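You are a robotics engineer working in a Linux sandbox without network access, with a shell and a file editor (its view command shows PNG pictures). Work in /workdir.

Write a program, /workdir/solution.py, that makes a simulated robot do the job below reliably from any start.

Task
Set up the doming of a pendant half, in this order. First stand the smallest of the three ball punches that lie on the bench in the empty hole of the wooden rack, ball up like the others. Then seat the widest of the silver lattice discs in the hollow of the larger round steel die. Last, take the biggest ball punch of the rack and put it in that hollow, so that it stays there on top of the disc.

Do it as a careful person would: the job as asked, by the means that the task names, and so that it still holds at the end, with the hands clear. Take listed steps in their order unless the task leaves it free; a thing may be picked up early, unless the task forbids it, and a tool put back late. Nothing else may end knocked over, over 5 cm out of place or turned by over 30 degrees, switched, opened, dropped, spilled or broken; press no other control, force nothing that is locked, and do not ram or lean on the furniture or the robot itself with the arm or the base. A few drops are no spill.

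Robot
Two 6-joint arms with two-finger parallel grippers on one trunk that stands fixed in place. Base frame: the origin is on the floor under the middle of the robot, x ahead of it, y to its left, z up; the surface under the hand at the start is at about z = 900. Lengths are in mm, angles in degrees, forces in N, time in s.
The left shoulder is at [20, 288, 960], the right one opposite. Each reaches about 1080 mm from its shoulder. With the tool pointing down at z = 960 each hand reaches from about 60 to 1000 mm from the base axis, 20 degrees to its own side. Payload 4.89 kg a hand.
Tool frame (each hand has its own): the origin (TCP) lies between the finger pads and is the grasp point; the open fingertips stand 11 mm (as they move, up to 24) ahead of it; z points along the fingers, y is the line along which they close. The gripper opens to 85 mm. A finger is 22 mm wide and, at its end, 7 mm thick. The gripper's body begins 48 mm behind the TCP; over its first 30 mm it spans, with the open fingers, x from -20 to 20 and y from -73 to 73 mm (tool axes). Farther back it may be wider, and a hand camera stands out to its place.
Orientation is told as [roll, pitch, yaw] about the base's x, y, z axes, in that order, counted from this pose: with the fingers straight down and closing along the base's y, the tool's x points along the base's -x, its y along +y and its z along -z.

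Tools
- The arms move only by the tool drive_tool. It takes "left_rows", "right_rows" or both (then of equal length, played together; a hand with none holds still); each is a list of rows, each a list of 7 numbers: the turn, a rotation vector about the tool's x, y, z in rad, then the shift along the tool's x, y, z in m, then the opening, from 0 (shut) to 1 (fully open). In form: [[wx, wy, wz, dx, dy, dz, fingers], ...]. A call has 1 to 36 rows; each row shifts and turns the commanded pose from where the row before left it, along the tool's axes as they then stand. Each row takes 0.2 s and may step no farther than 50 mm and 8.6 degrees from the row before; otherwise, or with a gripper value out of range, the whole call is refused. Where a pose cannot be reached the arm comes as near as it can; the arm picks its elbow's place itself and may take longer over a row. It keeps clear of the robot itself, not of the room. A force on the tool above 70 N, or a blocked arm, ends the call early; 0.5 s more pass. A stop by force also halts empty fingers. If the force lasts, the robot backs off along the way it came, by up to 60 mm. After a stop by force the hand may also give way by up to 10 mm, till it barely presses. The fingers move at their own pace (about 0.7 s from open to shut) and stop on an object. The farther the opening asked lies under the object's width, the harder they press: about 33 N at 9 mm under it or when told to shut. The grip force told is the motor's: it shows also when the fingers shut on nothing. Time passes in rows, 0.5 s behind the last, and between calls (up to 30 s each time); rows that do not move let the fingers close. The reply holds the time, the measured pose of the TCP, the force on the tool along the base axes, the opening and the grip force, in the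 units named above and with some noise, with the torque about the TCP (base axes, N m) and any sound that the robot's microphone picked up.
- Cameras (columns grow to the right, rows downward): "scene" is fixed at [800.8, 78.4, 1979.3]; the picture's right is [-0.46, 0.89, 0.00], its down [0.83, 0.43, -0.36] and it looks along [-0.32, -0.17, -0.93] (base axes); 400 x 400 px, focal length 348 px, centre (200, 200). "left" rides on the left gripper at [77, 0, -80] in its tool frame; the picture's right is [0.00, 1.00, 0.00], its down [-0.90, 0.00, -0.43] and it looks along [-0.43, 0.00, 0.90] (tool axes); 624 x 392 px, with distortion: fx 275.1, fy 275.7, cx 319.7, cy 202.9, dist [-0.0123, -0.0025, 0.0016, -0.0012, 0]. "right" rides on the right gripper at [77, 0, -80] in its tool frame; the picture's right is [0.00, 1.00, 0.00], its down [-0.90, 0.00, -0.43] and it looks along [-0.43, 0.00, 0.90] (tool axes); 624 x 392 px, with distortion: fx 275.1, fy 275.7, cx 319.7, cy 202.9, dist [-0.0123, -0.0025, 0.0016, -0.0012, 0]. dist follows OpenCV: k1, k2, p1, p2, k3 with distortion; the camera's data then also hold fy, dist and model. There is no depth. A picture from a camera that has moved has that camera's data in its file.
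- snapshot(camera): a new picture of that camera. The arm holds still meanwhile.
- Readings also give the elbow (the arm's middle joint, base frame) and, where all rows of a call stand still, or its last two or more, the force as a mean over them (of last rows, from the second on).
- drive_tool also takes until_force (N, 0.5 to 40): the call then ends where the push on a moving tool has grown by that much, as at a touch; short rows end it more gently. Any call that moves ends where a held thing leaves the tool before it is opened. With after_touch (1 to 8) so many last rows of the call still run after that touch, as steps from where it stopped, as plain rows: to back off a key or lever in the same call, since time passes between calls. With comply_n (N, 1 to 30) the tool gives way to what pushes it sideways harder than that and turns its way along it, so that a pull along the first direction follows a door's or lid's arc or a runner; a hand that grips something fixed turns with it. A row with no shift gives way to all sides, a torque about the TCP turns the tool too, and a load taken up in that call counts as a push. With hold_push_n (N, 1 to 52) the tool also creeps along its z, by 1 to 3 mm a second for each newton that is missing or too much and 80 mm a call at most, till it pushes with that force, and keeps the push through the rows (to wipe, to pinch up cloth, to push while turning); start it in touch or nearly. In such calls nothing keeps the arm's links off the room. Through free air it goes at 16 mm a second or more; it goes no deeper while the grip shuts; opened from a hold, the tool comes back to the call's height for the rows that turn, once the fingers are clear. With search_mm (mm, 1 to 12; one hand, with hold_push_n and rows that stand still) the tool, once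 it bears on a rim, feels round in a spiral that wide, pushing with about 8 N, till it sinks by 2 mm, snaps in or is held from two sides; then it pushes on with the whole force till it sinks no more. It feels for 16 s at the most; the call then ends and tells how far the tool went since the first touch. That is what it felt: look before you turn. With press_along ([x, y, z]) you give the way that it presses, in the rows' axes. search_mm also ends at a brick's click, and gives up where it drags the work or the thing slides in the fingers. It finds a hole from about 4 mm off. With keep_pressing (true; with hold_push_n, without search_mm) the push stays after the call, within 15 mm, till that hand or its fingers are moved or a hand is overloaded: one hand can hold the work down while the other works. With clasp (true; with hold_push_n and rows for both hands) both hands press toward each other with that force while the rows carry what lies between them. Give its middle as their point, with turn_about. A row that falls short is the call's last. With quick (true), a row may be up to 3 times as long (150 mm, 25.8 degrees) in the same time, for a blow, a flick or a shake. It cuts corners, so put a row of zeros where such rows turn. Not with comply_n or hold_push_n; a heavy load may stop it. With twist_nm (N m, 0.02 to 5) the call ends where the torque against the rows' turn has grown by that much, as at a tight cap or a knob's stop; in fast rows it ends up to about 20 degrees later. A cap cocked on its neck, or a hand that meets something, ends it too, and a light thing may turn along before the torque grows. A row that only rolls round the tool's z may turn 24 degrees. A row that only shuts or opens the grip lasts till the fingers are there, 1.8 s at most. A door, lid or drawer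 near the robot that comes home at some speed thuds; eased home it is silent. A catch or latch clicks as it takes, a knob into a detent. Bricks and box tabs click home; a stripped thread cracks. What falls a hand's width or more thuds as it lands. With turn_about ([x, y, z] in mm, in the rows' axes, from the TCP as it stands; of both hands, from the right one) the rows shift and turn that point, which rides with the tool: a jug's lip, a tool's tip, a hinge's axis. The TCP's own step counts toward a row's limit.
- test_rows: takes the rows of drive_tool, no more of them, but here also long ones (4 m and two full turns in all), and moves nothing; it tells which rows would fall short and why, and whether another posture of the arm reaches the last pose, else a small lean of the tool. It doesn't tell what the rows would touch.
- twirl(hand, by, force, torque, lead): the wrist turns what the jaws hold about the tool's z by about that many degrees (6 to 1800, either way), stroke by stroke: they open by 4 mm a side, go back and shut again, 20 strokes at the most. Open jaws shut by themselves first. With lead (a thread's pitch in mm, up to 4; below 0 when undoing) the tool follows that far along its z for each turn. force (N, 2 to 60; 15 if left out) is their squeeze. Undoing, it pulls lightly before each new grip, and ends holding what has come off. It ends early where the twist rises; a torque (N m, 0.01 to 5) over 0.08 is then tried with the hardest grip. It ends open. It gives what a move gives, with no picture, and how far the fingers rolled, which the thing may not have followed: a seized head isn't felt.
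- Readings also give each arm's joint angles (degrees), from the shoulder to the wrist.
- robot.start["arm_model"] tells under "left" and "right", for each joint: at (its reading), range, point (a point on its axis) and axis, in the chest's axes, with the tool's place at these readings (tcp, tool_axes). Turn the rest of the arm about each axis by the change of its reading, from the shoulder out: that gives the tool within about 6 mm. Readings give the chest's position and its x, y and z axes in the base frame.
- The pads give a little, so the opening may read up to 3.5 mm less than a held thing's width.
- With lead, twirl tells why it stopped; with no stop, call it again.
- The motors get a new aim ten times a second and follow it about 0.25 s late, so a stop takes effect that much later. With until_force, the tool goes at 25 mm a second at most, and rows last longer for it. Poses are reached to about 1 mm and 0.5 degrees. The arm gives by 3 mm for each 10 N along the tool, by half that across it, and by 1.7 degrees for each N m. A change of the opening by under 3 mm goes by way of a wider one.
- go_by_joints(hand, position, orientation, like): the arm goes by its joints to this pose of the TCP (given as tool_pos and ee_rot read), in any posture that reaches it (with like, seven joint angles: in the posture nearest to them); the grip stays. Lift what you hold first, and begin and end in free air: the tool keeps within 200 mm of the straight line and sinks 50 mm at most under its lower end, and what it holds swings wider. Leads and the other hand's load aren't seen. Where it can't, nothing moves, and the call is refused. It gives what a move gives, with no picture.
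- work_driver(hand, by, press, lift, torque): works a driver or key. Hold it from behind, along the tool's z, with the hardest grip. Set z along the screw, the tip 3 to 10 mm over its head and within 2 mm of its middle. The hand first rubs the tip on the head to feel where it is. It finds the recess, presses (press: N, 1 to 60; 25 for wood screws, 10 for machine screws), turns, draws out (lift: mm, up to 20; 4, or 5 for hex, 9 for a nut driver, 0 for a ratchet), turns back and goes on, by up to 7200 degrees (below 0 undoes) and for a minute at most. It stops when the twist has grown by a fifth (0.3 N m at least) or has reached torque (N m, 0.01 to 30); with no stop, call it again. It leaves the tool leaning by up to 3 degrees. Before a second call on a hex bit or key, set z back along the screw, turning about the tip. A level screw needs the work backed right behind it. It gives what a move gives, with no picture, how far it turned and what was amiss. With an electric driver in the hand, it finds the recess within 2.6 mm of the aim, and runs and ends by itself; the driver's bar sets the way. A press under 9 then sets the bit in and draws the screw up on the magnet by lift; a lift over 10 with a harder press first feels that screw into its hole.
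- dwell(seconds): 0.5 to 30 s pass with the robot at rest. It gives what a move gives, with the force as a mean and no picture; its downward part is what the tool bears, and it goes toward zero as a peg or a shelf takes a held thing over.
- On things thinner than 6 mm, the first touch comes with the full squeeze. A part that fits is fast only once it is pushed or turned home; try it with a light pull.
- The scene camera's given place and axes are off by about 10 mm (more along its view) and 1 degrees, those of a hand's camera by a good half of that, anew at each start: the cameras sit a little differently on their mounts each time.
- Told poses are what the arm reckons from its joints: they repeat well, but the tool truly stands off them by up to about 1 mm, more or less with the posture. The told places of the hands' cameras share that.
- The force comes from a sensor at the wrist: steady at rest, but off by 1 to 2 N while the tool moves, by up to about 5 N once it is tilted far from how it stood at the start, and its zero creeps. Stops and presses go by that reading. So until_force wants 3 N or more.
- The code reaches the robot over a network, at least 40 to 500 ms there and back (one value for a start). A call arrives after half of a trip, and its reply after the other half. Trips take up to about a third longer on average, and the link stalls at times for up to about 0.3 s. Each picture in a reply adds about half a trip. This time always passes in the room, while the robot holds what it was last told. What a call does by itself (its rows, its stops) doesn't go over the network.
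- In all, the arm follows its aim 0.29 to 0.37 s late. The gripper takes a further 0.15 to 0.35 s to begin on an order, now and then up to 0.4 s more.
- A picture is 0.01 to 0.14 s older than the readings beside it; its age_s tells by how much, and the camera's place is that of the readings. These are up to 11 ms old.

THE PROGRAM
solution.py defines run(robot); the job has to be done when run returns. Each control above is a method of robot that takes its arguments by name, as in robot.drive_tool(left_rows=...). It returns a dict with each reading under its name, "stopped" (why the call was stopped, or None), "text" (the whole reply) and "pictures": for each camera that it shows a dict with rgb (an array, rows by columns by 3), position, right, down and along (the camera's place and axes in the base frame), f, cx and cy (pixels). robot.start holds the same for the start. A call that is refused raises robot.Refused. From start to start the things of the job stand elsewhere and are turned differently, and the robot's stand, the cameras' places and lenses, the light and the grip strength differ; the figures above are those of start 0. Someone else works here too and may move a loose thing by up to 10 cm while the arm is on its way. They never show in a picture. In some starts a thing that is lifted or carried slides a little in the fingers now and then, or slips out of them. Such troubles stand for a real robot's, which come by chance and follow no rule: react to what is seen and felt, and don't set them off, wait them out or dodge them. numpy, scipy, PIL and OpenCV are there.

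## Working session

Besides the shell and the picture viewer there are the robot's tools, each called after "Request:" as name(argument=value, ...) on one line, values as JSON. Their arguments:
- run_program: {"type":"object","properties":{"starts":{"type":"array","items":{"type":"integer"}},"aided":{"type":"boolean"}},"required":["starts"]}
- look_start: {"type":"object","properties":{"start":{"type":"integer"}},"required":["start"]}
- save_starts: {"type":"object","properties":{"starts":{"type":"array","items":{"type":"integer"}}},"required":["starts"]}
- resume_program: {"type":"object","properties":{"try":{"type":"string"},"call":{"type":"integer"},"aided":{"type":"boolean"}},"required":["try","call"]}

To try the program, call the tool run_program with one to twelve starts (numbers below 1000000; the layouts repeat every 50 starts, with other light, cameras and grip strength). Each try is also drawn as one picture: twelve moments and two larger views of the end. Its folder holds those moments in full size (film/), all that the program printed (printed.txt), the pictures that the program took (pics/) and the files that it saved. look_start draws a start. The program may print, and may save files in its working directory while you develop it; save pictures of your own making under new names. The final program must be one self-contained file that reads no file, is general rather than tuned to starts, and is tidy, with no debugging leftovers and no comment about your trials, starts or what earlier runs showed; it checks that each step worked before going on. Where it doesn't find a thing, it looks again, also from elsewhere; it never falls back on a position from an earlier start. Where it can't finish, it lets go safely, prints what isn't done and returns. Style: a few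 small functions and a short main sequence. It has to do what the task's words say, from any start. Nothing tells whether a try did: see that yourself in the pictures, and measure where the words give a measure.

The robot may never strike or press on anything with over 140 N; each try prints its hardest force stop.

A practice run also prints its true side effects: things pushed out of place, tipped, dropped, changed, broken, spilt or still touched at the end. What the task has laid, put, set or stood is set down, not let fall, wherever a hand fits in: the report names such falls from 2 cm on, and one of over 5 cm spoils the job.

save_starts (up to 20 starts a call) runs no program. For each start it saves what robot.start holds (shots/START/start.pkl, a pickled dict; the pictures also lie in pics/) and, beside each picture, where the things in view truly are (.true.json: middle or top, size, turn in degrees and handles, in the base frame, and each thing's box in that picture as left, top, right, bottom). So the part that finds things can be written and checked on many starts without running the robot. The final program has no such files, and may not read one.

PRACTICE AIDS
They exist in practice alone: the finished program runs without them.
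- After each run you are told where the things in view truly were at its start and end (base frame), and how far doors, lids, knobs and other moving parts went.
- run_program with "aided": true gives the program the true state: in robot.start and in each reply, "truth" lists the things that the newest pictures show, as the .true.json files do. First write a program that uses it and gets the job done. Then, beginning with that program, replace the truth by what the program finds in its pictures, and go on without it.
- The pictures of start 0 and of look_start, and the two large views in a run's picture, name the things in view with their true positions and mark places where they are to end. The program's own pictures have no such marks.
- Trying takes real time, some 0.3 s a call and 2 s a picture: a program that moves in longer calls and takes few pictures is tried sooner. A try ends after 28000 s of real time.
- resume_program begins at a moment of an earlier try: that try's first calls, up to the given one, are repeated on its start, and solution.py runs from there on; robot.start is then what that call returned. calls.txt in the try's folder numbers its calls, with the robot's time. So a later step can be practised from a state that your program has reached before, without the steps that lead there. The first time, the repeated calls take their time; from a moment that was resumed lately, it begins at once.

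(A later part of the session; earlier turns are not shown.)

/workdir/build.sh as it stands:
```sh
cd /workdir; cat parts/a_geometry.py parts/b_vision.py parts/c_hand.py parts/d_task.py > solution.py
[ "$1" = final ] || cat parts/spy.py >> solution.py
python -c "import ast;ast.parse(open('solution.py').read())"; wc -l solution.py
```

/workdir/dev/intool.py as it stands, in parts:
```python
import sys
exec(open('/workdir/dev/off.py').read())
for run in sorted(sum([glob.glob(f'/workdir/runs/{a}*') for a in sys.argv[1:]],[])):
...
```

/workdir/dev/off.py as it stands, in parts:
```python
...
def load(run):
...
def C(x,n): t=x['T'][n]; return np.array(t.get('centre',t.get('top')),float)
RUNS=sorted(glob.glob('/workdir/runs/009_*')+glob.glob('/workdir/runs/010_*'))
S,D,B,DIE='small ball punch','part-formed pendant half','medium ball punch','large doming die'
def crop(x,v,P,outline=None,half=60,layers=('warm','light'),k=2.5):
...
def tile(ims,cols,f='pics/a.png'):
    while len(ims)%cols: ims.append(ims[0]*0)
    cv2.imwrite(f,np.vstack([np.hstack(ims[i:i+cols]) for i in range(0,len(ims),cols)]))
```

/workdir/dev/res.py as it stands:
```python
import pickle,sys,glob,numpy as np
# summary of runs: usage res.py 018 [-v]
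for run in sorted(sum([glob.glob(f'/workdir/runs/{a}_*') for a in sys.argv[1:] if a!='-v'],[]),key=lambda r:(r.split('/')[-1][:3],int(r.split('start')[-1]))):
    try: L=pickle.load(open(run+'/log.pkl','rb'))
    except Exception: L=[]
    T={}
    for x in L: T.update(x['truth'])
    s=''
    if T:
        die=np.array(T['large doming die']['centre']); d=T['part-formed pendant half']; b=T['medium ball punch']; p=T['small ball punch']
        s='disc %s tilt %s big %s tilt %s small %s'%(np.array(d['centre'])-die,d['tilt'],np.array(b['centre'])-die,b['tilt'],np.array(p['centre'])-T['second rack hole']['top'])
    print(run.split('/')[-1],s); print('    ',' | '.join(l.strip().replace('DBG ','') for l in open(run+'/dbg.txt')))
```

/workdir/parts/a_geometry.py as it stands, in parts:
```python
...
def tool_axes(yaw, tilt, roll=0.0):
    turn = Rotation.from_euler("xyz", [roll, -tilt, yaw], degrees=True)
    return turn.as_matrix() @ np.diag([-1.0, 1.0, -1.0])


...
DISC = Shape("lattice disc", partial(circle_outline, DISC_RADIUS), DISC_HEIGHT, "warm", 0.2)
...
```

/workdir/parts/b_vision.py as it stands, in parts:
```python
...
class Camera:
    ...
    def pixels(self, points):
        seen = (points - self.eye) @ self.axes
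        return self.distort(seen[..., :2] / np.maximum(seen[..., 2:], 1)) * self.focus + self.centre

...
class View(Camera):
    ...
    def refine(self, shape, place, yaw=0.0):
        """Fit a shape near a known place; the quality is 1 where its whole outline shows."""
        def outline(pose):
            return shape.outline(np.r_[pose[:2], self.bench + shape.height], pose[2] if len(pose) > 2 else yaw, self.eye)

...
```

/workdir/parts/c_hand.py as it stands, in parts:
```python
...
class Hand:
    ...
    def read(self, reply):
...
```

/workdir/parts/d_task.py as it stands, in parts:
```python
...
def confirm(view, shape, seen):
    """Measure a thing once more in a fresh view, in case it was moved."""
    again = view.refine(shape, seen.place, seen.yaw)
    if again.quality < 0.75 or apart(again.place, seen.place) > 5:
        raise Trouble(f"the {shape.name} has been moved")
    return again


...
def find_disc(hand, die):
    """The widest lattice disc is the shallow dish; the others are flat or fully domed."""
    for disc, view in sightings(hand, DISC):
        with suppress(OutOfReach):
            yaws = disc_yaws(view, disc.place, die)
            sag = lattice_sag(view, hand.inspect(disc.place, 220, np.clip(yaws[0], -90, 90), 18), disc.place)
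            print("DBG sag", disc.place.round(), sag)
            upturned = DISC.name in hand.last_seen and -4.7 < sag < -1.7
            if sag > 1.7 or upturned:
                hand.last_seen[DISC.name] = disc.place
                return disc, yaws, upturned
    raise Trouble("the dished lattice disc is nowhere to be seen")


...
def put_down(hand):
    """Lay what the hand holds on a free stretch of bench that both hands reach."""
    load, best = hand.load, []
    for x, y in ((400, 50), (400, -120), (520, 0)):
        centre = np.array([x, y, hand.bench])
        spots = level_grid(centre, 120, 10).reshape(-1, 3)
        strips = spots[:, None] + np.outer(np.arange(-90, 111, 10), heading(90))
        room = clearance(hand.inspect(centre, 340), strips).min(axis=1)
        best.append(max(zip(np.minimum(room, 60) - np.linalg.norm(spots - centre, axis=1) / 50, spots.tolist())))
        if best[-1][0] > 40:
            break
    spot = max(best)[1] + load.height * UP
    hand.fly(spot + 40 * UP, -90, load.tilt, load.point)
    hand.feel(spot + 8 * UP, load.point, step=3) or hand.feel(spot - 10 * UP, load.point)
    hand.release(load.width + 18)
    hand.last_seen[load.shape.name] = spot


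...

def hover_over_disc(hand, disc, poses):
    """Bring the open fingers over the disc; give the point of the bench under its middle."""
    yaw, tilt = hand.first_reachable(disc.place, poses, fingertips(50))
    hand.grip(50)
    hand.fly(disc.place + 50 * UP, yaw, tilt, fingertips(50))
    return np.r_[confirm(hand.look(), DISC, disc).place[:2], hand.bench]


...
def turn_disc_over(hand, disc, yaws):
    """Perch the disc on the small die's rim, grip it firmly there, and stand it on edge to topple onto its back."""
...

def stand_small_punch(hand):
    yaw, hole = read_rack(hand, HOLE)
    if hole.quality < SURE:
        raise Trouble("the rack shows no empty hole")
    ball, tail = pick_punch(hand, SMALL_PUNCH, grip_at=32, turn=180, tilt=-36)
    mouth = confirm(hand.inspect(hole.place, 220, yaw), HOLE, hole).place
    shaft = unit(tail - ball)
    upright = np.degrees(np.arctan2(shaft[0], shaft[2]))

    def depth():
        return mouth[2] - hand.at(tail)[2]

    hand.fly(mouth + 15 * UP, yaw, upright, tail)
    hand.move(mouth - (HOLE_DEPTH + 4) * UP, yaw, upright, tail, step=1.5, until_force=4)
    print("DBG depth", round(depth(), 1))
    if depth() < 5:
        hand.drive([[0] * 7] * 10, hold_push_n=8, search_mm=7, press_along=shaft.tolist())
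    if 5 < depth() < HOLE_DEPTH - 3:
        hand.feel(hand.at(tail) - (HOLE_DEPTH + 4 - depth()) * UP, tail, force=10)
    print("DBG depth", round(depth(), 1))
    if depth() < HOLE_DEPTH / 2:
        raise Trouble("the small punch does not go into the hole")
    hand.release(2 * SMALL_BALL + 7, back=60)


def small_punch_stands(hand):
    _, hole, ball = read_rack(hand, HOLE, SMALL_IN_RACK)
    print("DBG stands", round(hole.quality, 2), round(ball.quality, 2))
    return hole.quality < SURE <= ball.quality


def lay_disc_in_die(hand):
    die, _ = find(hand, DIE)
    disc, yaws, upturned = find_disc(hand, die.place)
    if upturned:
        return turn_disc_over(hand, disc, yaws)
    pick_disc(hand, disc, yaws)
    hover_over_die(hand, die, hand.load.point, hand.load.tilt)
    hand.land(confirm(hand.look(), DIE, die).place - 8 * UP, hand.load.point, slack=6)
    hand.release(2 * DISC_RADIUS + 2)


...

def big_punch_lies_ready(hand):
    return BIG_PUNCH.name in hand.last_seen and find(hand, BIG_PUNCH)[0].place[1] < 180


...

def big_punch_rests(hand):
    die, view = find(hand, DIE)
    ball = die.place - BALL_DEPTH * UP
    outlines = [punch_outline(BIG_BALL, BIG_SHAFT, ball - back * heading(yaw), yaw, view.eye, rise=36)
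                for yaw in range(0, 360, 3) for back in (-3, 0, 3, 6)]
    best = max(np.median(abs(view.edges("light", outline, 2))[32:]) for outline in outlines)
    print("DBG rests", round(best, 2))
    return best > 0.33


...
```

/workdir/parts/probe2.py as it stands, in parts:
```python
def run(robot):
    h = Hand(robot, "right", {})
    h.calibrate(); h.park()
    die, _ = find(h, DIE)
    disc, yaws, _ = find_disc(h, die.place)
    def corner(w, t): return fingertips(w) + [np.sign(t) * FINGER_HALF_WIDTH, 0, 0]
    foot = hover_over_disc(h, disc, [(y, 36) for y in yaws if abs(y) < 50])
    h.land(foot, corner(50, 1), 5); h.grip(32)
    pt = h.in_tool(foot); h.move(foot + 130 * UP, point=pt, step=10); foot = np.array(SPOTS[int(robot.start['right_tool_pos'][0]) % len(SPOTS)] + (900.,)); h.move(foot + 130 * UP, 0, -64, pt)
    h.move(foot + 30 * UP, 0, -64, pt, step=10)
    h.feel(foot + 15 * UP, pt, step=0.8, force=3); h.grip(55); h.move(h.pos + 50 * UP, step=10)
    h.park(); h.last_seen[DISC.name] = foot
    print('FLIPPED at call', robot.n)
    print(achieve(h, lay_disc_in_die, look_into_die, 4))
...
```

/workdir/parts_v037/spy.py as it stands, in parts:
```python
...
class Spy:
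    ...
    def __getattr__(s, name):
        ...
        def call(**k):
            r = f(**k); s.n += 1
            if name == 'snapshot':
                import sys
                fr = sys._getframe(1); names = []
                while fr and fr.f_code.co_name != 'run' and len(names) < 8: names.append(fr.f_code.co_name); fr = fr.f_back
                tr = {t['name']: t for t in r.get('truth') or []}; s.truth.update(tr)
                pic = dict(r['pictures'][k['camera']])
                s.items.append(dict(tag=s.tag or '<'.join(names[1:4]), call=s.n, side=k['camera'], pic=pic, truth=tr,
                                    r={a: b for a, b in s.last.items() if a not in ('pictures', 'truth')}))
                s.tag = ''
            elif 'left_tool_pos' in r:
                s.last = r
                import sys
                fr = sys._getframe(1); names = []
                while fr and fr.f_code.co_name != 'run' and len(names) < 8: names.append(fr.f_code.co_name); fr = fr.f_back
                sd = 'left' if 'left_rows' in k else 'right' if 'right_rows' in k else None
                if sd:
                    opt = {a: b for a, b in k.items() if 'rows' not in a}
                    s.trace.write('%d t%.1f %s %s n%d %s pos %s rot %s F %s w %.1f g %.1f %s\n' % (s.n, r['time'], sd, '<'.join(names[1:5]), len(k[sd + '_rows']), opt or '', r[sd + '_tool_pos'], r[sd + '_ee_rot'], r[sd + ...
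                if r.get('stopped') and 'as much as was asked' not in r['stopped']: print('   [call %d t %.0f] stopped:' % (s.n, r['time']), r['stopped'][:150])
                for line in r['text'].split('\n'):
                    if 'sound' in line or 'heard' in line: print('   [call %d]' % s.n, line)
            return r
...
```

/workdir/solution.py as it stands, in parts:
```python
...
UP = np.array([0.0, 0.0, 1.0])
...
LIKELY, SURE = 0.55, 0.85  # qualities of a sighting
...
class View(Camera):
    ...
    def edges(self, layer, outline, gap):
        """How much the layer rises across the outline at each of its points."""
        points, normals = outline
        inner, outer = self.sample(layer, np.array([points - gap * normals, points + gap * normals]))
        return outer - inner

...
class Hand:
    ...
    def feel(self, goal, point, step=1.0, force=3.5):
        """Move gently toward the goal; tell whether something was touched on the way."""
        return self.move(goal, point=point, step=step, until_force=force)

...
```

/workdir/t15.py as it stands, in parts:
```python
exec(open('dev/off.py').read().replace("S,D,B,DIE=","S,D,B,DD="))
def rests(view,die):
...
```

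```bash
cd /workdir; cat > dev/short.sh <<'EOF'
python /workdir/dev/res.py "$@" | sed 's/\[call [0-9]* t [0-9]*\] stopped: stopped in row [0-9]* (left hand): it sank and bears again[^|]*/search /g; s/; the commanded pose is now the measured one//g; s/stopped: stopped in //g' | cut -c1-${W:-800}
EOF
sh dev/short.sh 043
```

```text
043_start129 disc [-1. -1. 12.] tilt 2 big [ 16. -18.  42.] tilt 61 small [ 0. -1. 45.]
     POINT move<rise<fly<inspect<sightings<find<rest_big_punch | depth 31.4 | depth 31.4 | stands 0.38 1.0 | sag [ 564. -637.  904.] 0.0 | sag [651. -99. 904.] 3.5 | seated 1.0 0.231 0.8 | seated 1.0 0.228 0.8 | seated 1.0 0.225 0.8 | racked 1.0 | [call 209] heard: thud | DROPPED at [400.4, -5.2, 1022.0] | Setback: the big punch slipped out of the fingers | rests 0.27 | ball [-0.3 -1.1  0.9] | rests 0.55 | The doming is set up.
043_start130 disc [-1.  0. 12.] tilt 2 big [-307.  372.   10.] tilt 180 small [ 1.  1. 45.]
     POINT move<fly<inspect<put_down<lay_out_big_punch | depth 31.5 | depth 31.5 | stands 0.41 1.0 | sag [ 591. -397.  904.] 4.0 | seated 1.0 0.226 1.2 | seated 1.0 0.223 1.2 | seated 1.0 0.229 1.2 | racked 1.0 | [call 163] heard: thud | DROPPED at [486.6, 121.8, 1135.6] | Setback: the big punch slipped out of the fingers | Setback: the big punch is nowhere to be seen | racked 0.52 | Setback: the big punch is nowhere to be seen | Setback: the big punch is nowhere to be seen | racked 0.53 | Setback: the big punch is nowhere to be seen | Setback: the big punch is nowhere to be seen | Not done: take the big punch from the rack; rest the big punch on the disc
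043_start131 disc [-262. -264.  -35.] tilt 0 big [-290.  466.   18.] tilt 180 small [-1.  1. 45.]
     POINT move<fly<hover_over_die<lay_disc_in_die | depth -0.3 | search | depth 32.2 | stands 0.39 1.0 | sag [ 566. -638.  904.] 0.0 | sag [ 628. -220.  904.] 4.0 | Setback: the lattice disc has been moved | seated 0.56 0.061 4.9 | Setback: the hollow shows no disc | sag [ 605. -126.  904.] 3.5 | [call 163] heard: thud | DROPPED at [743.6, -168.9, 1039.2] | Setback: the lattice disc slipped out of the fingers | seated 0.54 0.073 2.8 | Setback: the hollow shows no disc | sag [ 783. -269.  904.] -7.0 | sag [ 588. -463.  904.] 3.5 | Setback: the lattice disc has been moved | seated 0.57 0.062 4.9 | Setback: the hollow shows no disc | Not done: lay the disc in the die; seat the disc level; take the big punch from the rack; rest the big punch on the disc
043_start132 disc [-1.  0. 12.] tilt 2 big [ 15. -16.  41.] tilt 63 small [ 0.  1. 45.]
     POINT move<fly<stand_small_punch | [call 81] heard: thud | DROPPED at [624.0, 267.9, 1095.1] | Setback: the small punch slipped out of the fingers | stands 1.0 0.67 | depth 0.4 | depth 1.7 | Setback: the small punch does not go into the hole | stands 1.0 0.7 | depth 32.2 | depth 32.2 | stands 0.32 1.0 | sag [ 702. -251.  904.] 3.5 | seated 0.91 0.196 0.3 | seated 0.9 0.196 0.1 | seated 0.89 0.196 0.2 | racked 1.0 | ball [ 1.  -0.2  5.8] | rests 0.57 | The doming is set up.
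043_start133 disc [ 0. -2. 12.] tilt 3 big [ 17. -15.  41.] tilt 62 small [ 0.  0. 45.]
     POINT move<fly<inspect<sightings<find<rest_big_punch | depth 30.6 | depth 30.6 | stands 0.4 1.0 | sag [ 562. -263.  904.] 3.5 | seated 0.85 0.259 2.4 | seated 0.84 0.26 2.5 | seated 0.98 0.256 1.2 | racked 1.0 | [call 204] heard: thud | DROPPED at [615.1, -178.9, 1114.5] | Setback: the big punch slipped out of the fingers | rests 0.27 | ball [ 0.3 -0.2 -0.6] | rests 0.92 | The doming is set up.
043_start136 disc [ 1.  0. 12.] tilt 1 big [ 16. -18.  42.] tilt 61 small [-1. -1. 45.]
     POINT move<fly<inspect<stand_small_punch | [call 73] heard: thud | DROPPED at [489.5, 150.6, 1094.9] | Setback: the small punch slipped out of the fingers | stands 1.0 0.67 | depth 24.8 | depth 24.9 | stands 0.41 1.0 | sag [ 617. -291.  904.] 4.0 | seated 1.0 0.289 2.4 | seated 1.0 0.286 2.6 | seated 1.0 0.289 1.1 | racked 1.0 | ball [ 0.9 -0.8  1. ] | rests 0.83 | The doming is set up.
```

```bash
cd /workdir && python - <<'EOF'
exec(open('/workdir/dev/off.py').read().replace("S,D,B,DIE=","S,D,B,DD="))
L=load('runs/043_start131'); ims=[]
for i,x in enumerate(L):
    if 'hover_over_disc' in x['tag']:
        v=x['v'](); p=C(x,D); s=v.refine(DISC,p+[0,0,2]); print(i,p,s,x['r']['right_ee_rot'],x['r']['right_tool_pos'])
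        im=x['pic']['rgb'][...,::-1].copy()
        for q in v.pixels(DISC.outline(s.place)[0]): cv2.circle(im,tuple(np.rint(q).astype(int)),1,(0,255,0),-1)
        ims.append(im)
ims=ims[-1:]
L=load('runs/043_start132')
for i,x in enumerate(L):
    if 'stand_small_punch' in x['tag'] and 'inspect' in x['tag']:
        r=x['r']; roll,pitch,yaw=r['left_ee_rot']; A=tool_axes(yaw,-pitch,roll); t=x['truth'].get(S)
        print(i,x['tag'],t and ((t['centre']-np.array(r['left_tool_pos']))@A,t['tilt'],t['yaw']),r['left_ee_rot']); ims.append(x['pic']['rgb'][...,::-1].copy())
tile(ims,2)
EOF
grep -E "stand_small_punch|grip_punch" runs/043_start132/trace.txt | sed 's/left //; s/<attempt//; s/<achieve//; s/stopped in//; s/(left hand)//' | cut -c1-250 | awk '$1>84' | head -16
```

```text
runs/043_start131 left [-0.2 -0.1 -0.2 -0.1  0.5  3.9] 900.08 4037 5.4
runs/043_start131 right [-0.1 -0.7 -0.2 -0.6  0.2  2.2] 899.4 5070 6.4
34 [ 605. -127.  902.] Sighting(place=array([ 605.2, -125.9,  903.7]), yaw=0.0, quality=np.float32(1.0)) [0.1, -4.9, 0.0] [624.9, -220.3, 973.6]
42 [ 605. -127.  902.] Sighting(place=array([ 605.3, -125.9,  903.7]), yaw=0.0, quality=np.float32(1.0)) [-0.1, -4.9, 0.1] [603.9, -126.1, 975.3]
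52 [ 588. -464.  902.] Sighting(place=array([ 588.5, -463.1,  903.7]), yaw=0.0, quality=np.float32(0.63823825)) [0.1, -4.9, 19.9] [585.6, -464.1, 974.3]
runs/043_start132 left [  0.9   0.2   0.   -2.3  -2.5 -10.6] 900.2 3755 6.0
runs/043_start132 right [-0.5 -0.9 -0.3  0.7 -1.9  0.2] 899.72 5438 6.1
22 look<inspect<stand_small_punch (array([ 1.6,  0.1, 24.6]), 121, 168.0) [0.1, 8.9, 0.4]
37 look<inspect<stand_small_punch (array([-2.1,  0.6, 27. ]), 120, 98.0) [-0.2, 8.9, 0.3]
46 look<inspect<stand_small_punch (array([ 2.5,  0.6, 24. ]), 121, 99.0) [0.1, 9.0, 0.7]
103 t179.8 drive<grip<grip_punch<pick_punch n3  pos [793.7, 222.0, 1041.6] rot [-0.2, 9.1, -0.3] F [0.0, -0.2, 0.3] w 32.8 g 0.1 
104 t182.9 drive<move<fly<grip_punch n10  pos [719.6, 208.9, 1050.9] rot [0.0, 35.8, 51.4] F [0.6, -0.1, 0.2] w 32.8 g 0.2 
117 t207.8 drive<grip<grip_punch<pick_punch n3  pos [793.6, 220.8, 1041.8] rot [0.0, 9.2, -0.1] F [-0.6, 0.3, 0.2] w 32.8 g 0.2 
118 t210.6 drive<move<fly<grip_punch n9  pos [711.5, 198.3, 1050.2] rot [-0.1, 0.2, 50.7] F [0.0, -0.2, 0.0] w 32.8 g 0.1 
124 t223.2 drive<grip<take<grip_punch n3  pos [710.9, 197.8, 927.5] rot [0.0, -0.2, 50.5] F [-0.1, -0.2, 0.5] w 13.7 g 34.4 
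142 t265.1 drive<grip<grip_punch<pick_punch n3  pos [453.0, 53.1, 1041.8] rot [0.0, 9.0, 0.2] F [-0.8, 0.2, 0.8] w 32.8 g 0.0 
143 t269.2 drive<move<fly<grip_punch n16  pos [389.9, 69.0, 1049.8] rot [0.2, 36.1, -89.8] F [0.0, 0.6, 0.0] w 32.8 g 0.2 
149 t282.4 drive<grip<take<grip_punch n3  pos [389.8, 69.9, 928.7] rot [0.0, 36.2, -90.2] F [-0.6, 0.8, 0.0] w 13.7 g 35.0 
156 t297.6 drive<move<fly<stand_small_punch n10  pos [592.6, 268.2, 1095.3] rot [-0.1, -49.8, 0.2] F [0.9, -0.5, -2.3] w 13.7 g 34.2 
158 t305.3 drive<move<stand_small_punch n34 {'until_force': 4} pos [591.9, 268.3, 1001.3] rot [0.1, -50.2, 0.0] F [0.5, -0.5, -0.2] w 13.7 g 34.9  row 13 : the force on the tool changed by as much as was asked; the commanded pose now l
159 t322.9 drive<stand_small_punch n10 {'hold_push_n': 8, 'search_mm': 7, 'press_along': [0.7649685826053547, 0.0, 0.644067595541613]} pos [597.4, 268.4, 999.9] rot [0.4, -50.5, -1.8] F [0.1, 1.9, 5.0] w 13.7 g 35.2 
190 t384.0 drive<grip<grip_punch<pick_punch n3  pos [453.4, 47.8, 1041.7] rot [0.1, 8.9, 0.0] F [-0.4, 0.1, 0.1] w 32.8 g 0.1 
191 t388.2 drive<move<fly<grip_punch n16  pos [390.0, 65.0, 1050.4] rot [-0.1, 36.0, -90.0] F [-0.1, 1.2, 0.1] w 32.8 g 0.2 
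197 t401.2 drive<grip<take<grip_punch n3  pos [388.8, 64.8, 927.9] rot [0.2, 35.8, -90.1] F [-0.3, 1.2, 0.0] w 13.7 g 34.9 
204 t416.7 drive<move<fly<stand_small_punch n10  pos [592.6, 268.3, 1095.8] rot [-0.6, -50.2, 0.8] F [0.6, -0.3, -2.2] w 13.7 g 34.8 
206 t429.0 drive<move<stand_small_punch n34 {'until_force': 4} pos [593.1, 268.4, 970.0] rot [0.1, -50.4, 0.3] F [0.8, -0.6, -1.0] w 13.7 g 34.3  row 34 : the force on the tool changed by as much as was asked; the commanded pose now l
```

View /workdir/pics/a.png

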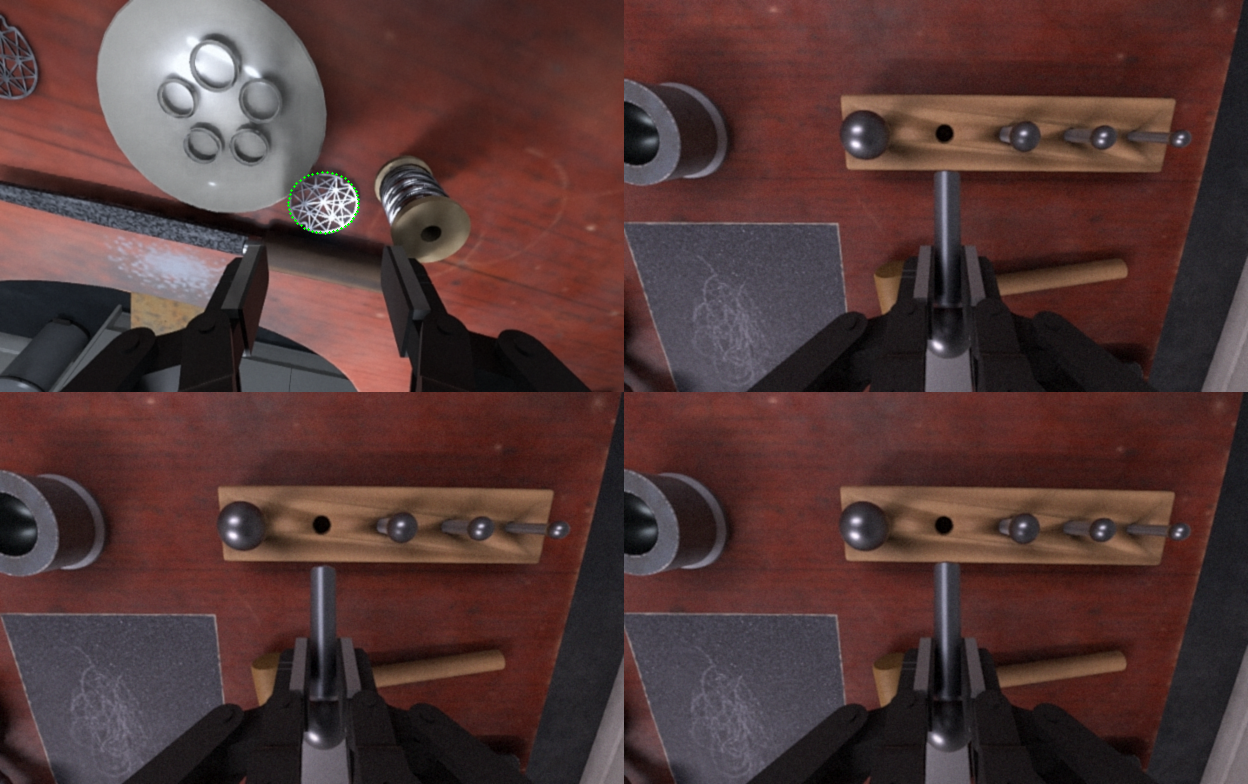

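```bash
cd /workdir && rm -rf parts_dbg && cp -r parts parts_dbg && python - <<'EOF'
import re
def sub(f,a,b):
    s=open(f).read(); assert s.count(a)==1,(f,a,s.count(a)); open(f,'w').write(s.replace(a,b))
D='parts/d_task.py'
s=open(D).read(); s=re.sub(r' *print\("DBG.*\n','',s); open(D,'w').write(s)
sub(D,"again.quality < 0.75","again.quality < LIKELY")
sub(D,'f"the {shape.name} has been moved"','f"the {shape.name} is no longer seen where it was"')
sub(D,'''    best = max(np.median(abs(view.edges("light", outline, 2))[32:]) for outline in outlines)
    return best > 0.33
''','''    return any(np.median(abs(view.edges("light", outline, 2))[32:]) > 0.38 for outline in outlines)
''')
sub(D,'''def big_punch_rests(hand):
''','''def big_punch_rests(hand):
    """Whether the edges of a shaft show, leaning out of the hollow in any direction."""
''')
sub(D,'''def small_punch_stands(hand):
''','''def small_punch_stands(hand):
    """Whether the rack's empty hole is gone and a ball of the small punch's size stands in the rack."""
''')
sub(D,'''def stand_small_punch(hand):
''','''def stand_small_punch(hand):
    """Grip the shaft aslant, so that swinging the hand brings it upright, and feel it into the hole."""
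''')
sub(D,'''def lay_disc_in_die(hand):
''','''def lay_disc_in_die(hand):
    """Lower the disc into the hollow as far as the fingers fit; one that lies on its face is only turned over."""
''')
sub(D,'''    if upturned:
        return turn_disc_over(hand, disc, yaws)
''','''    if upturned:
        turn_disc_over(hand, disc, yaws)
        return
''')
sub(D,'''    hand.feel(spot + 8 * UP, load.point, step=3) or hand.feel(spot - 10 * UP, load.point)
''','''    if not hand.feel(spot + 8 * UP, load.point, step=3):
        hand.feel(spot - 10 * UP, load.point)
''')
sub(D,'''    """The widest lattice disc is the shallow dish; the others are flat or fully domed."""''',
'''    """The widest lattice disc is the shallow dish, the others being flat or fully domed; once dropped it may lie upturned."""''')
sub(D,'''def big_punch_lies_ready(hand):
''','''def big_punch_lies_ready(hand):
    """Whether the big punch lies on the bench within the right hand's reach."""
''')
EOF
sh build.sh final && grep -n "DBG\|truth\|open(\|pickle\|start [0-9]" solution.py; python -m pyflakes solution.py 2>/dev/null; awk 'length>130' solution.py; sed -n '/^def let_go/,$p' solution.py; cp solution.py dev/final_v1.py
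```

```text
891 solution.py
def let_go(hand):
    """Free the hand after a mishap, setting down whatever it still holds."""
    for set_down in (partial(put_down, hand), lambda: hand.feel(hand.pos - 300 * UP, TCP, step=3)):
        if hand.load:
            with suppress(Trouble, hand.robot.Refused):
                set_down()
    with suppress(Trouble):
        hand.release(min(max(hand.width + 15, hand.opening), 85), back=15)


def attempt(hand, action):
    try:
        return action(hand)
    except (Trouble, hand.robot.Refused) as trouble:
        print(f"Setback: {trouble}")
        let_go(hand)
        return False


def achieve(hand, step, check, tries=8):
    """Do a step, again if need be, until its check sees that it is done."""
    for _ in range(tries):
        attempt(hand, step)
        if attempt(hand, check):
            return True
    return False


def run(robot):
    last_seen = {}
    left, right = Hand(robot, "left", last_seen), Hand(robot, "right", last_seen)
    steps = [("stand the small punch in the rack", left, stand_small_punch, small_punch_stands),
             ("lay the disc in the die", right, lay_disc_in_die, look_into_die),
             ("seat the disc level", right, level_disc, disc_is_level),
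             ("take the big punch from the rack", left, lay_out_big_punch, big_punch_lies_ready),
             ("rest the big punch on the disc", right, rest_big_punch, big_punch_rests)]
    try:
        for hand in (left, right):
            hand.calibrate()
            hand.park()
        while steps:
            _, hand, step, check = steps[0]
            done = achieve(hand, step, check)
            hand.park()
            if not done:
                break
            steps.pop(0)
    except (Trouble, robot.Refused) as trouble:
        print(f"Giving up: {trouble}")
    print("Not done: " + "; ".join(name for name, *_ in steps) if steps else "The doming is set up.")
```

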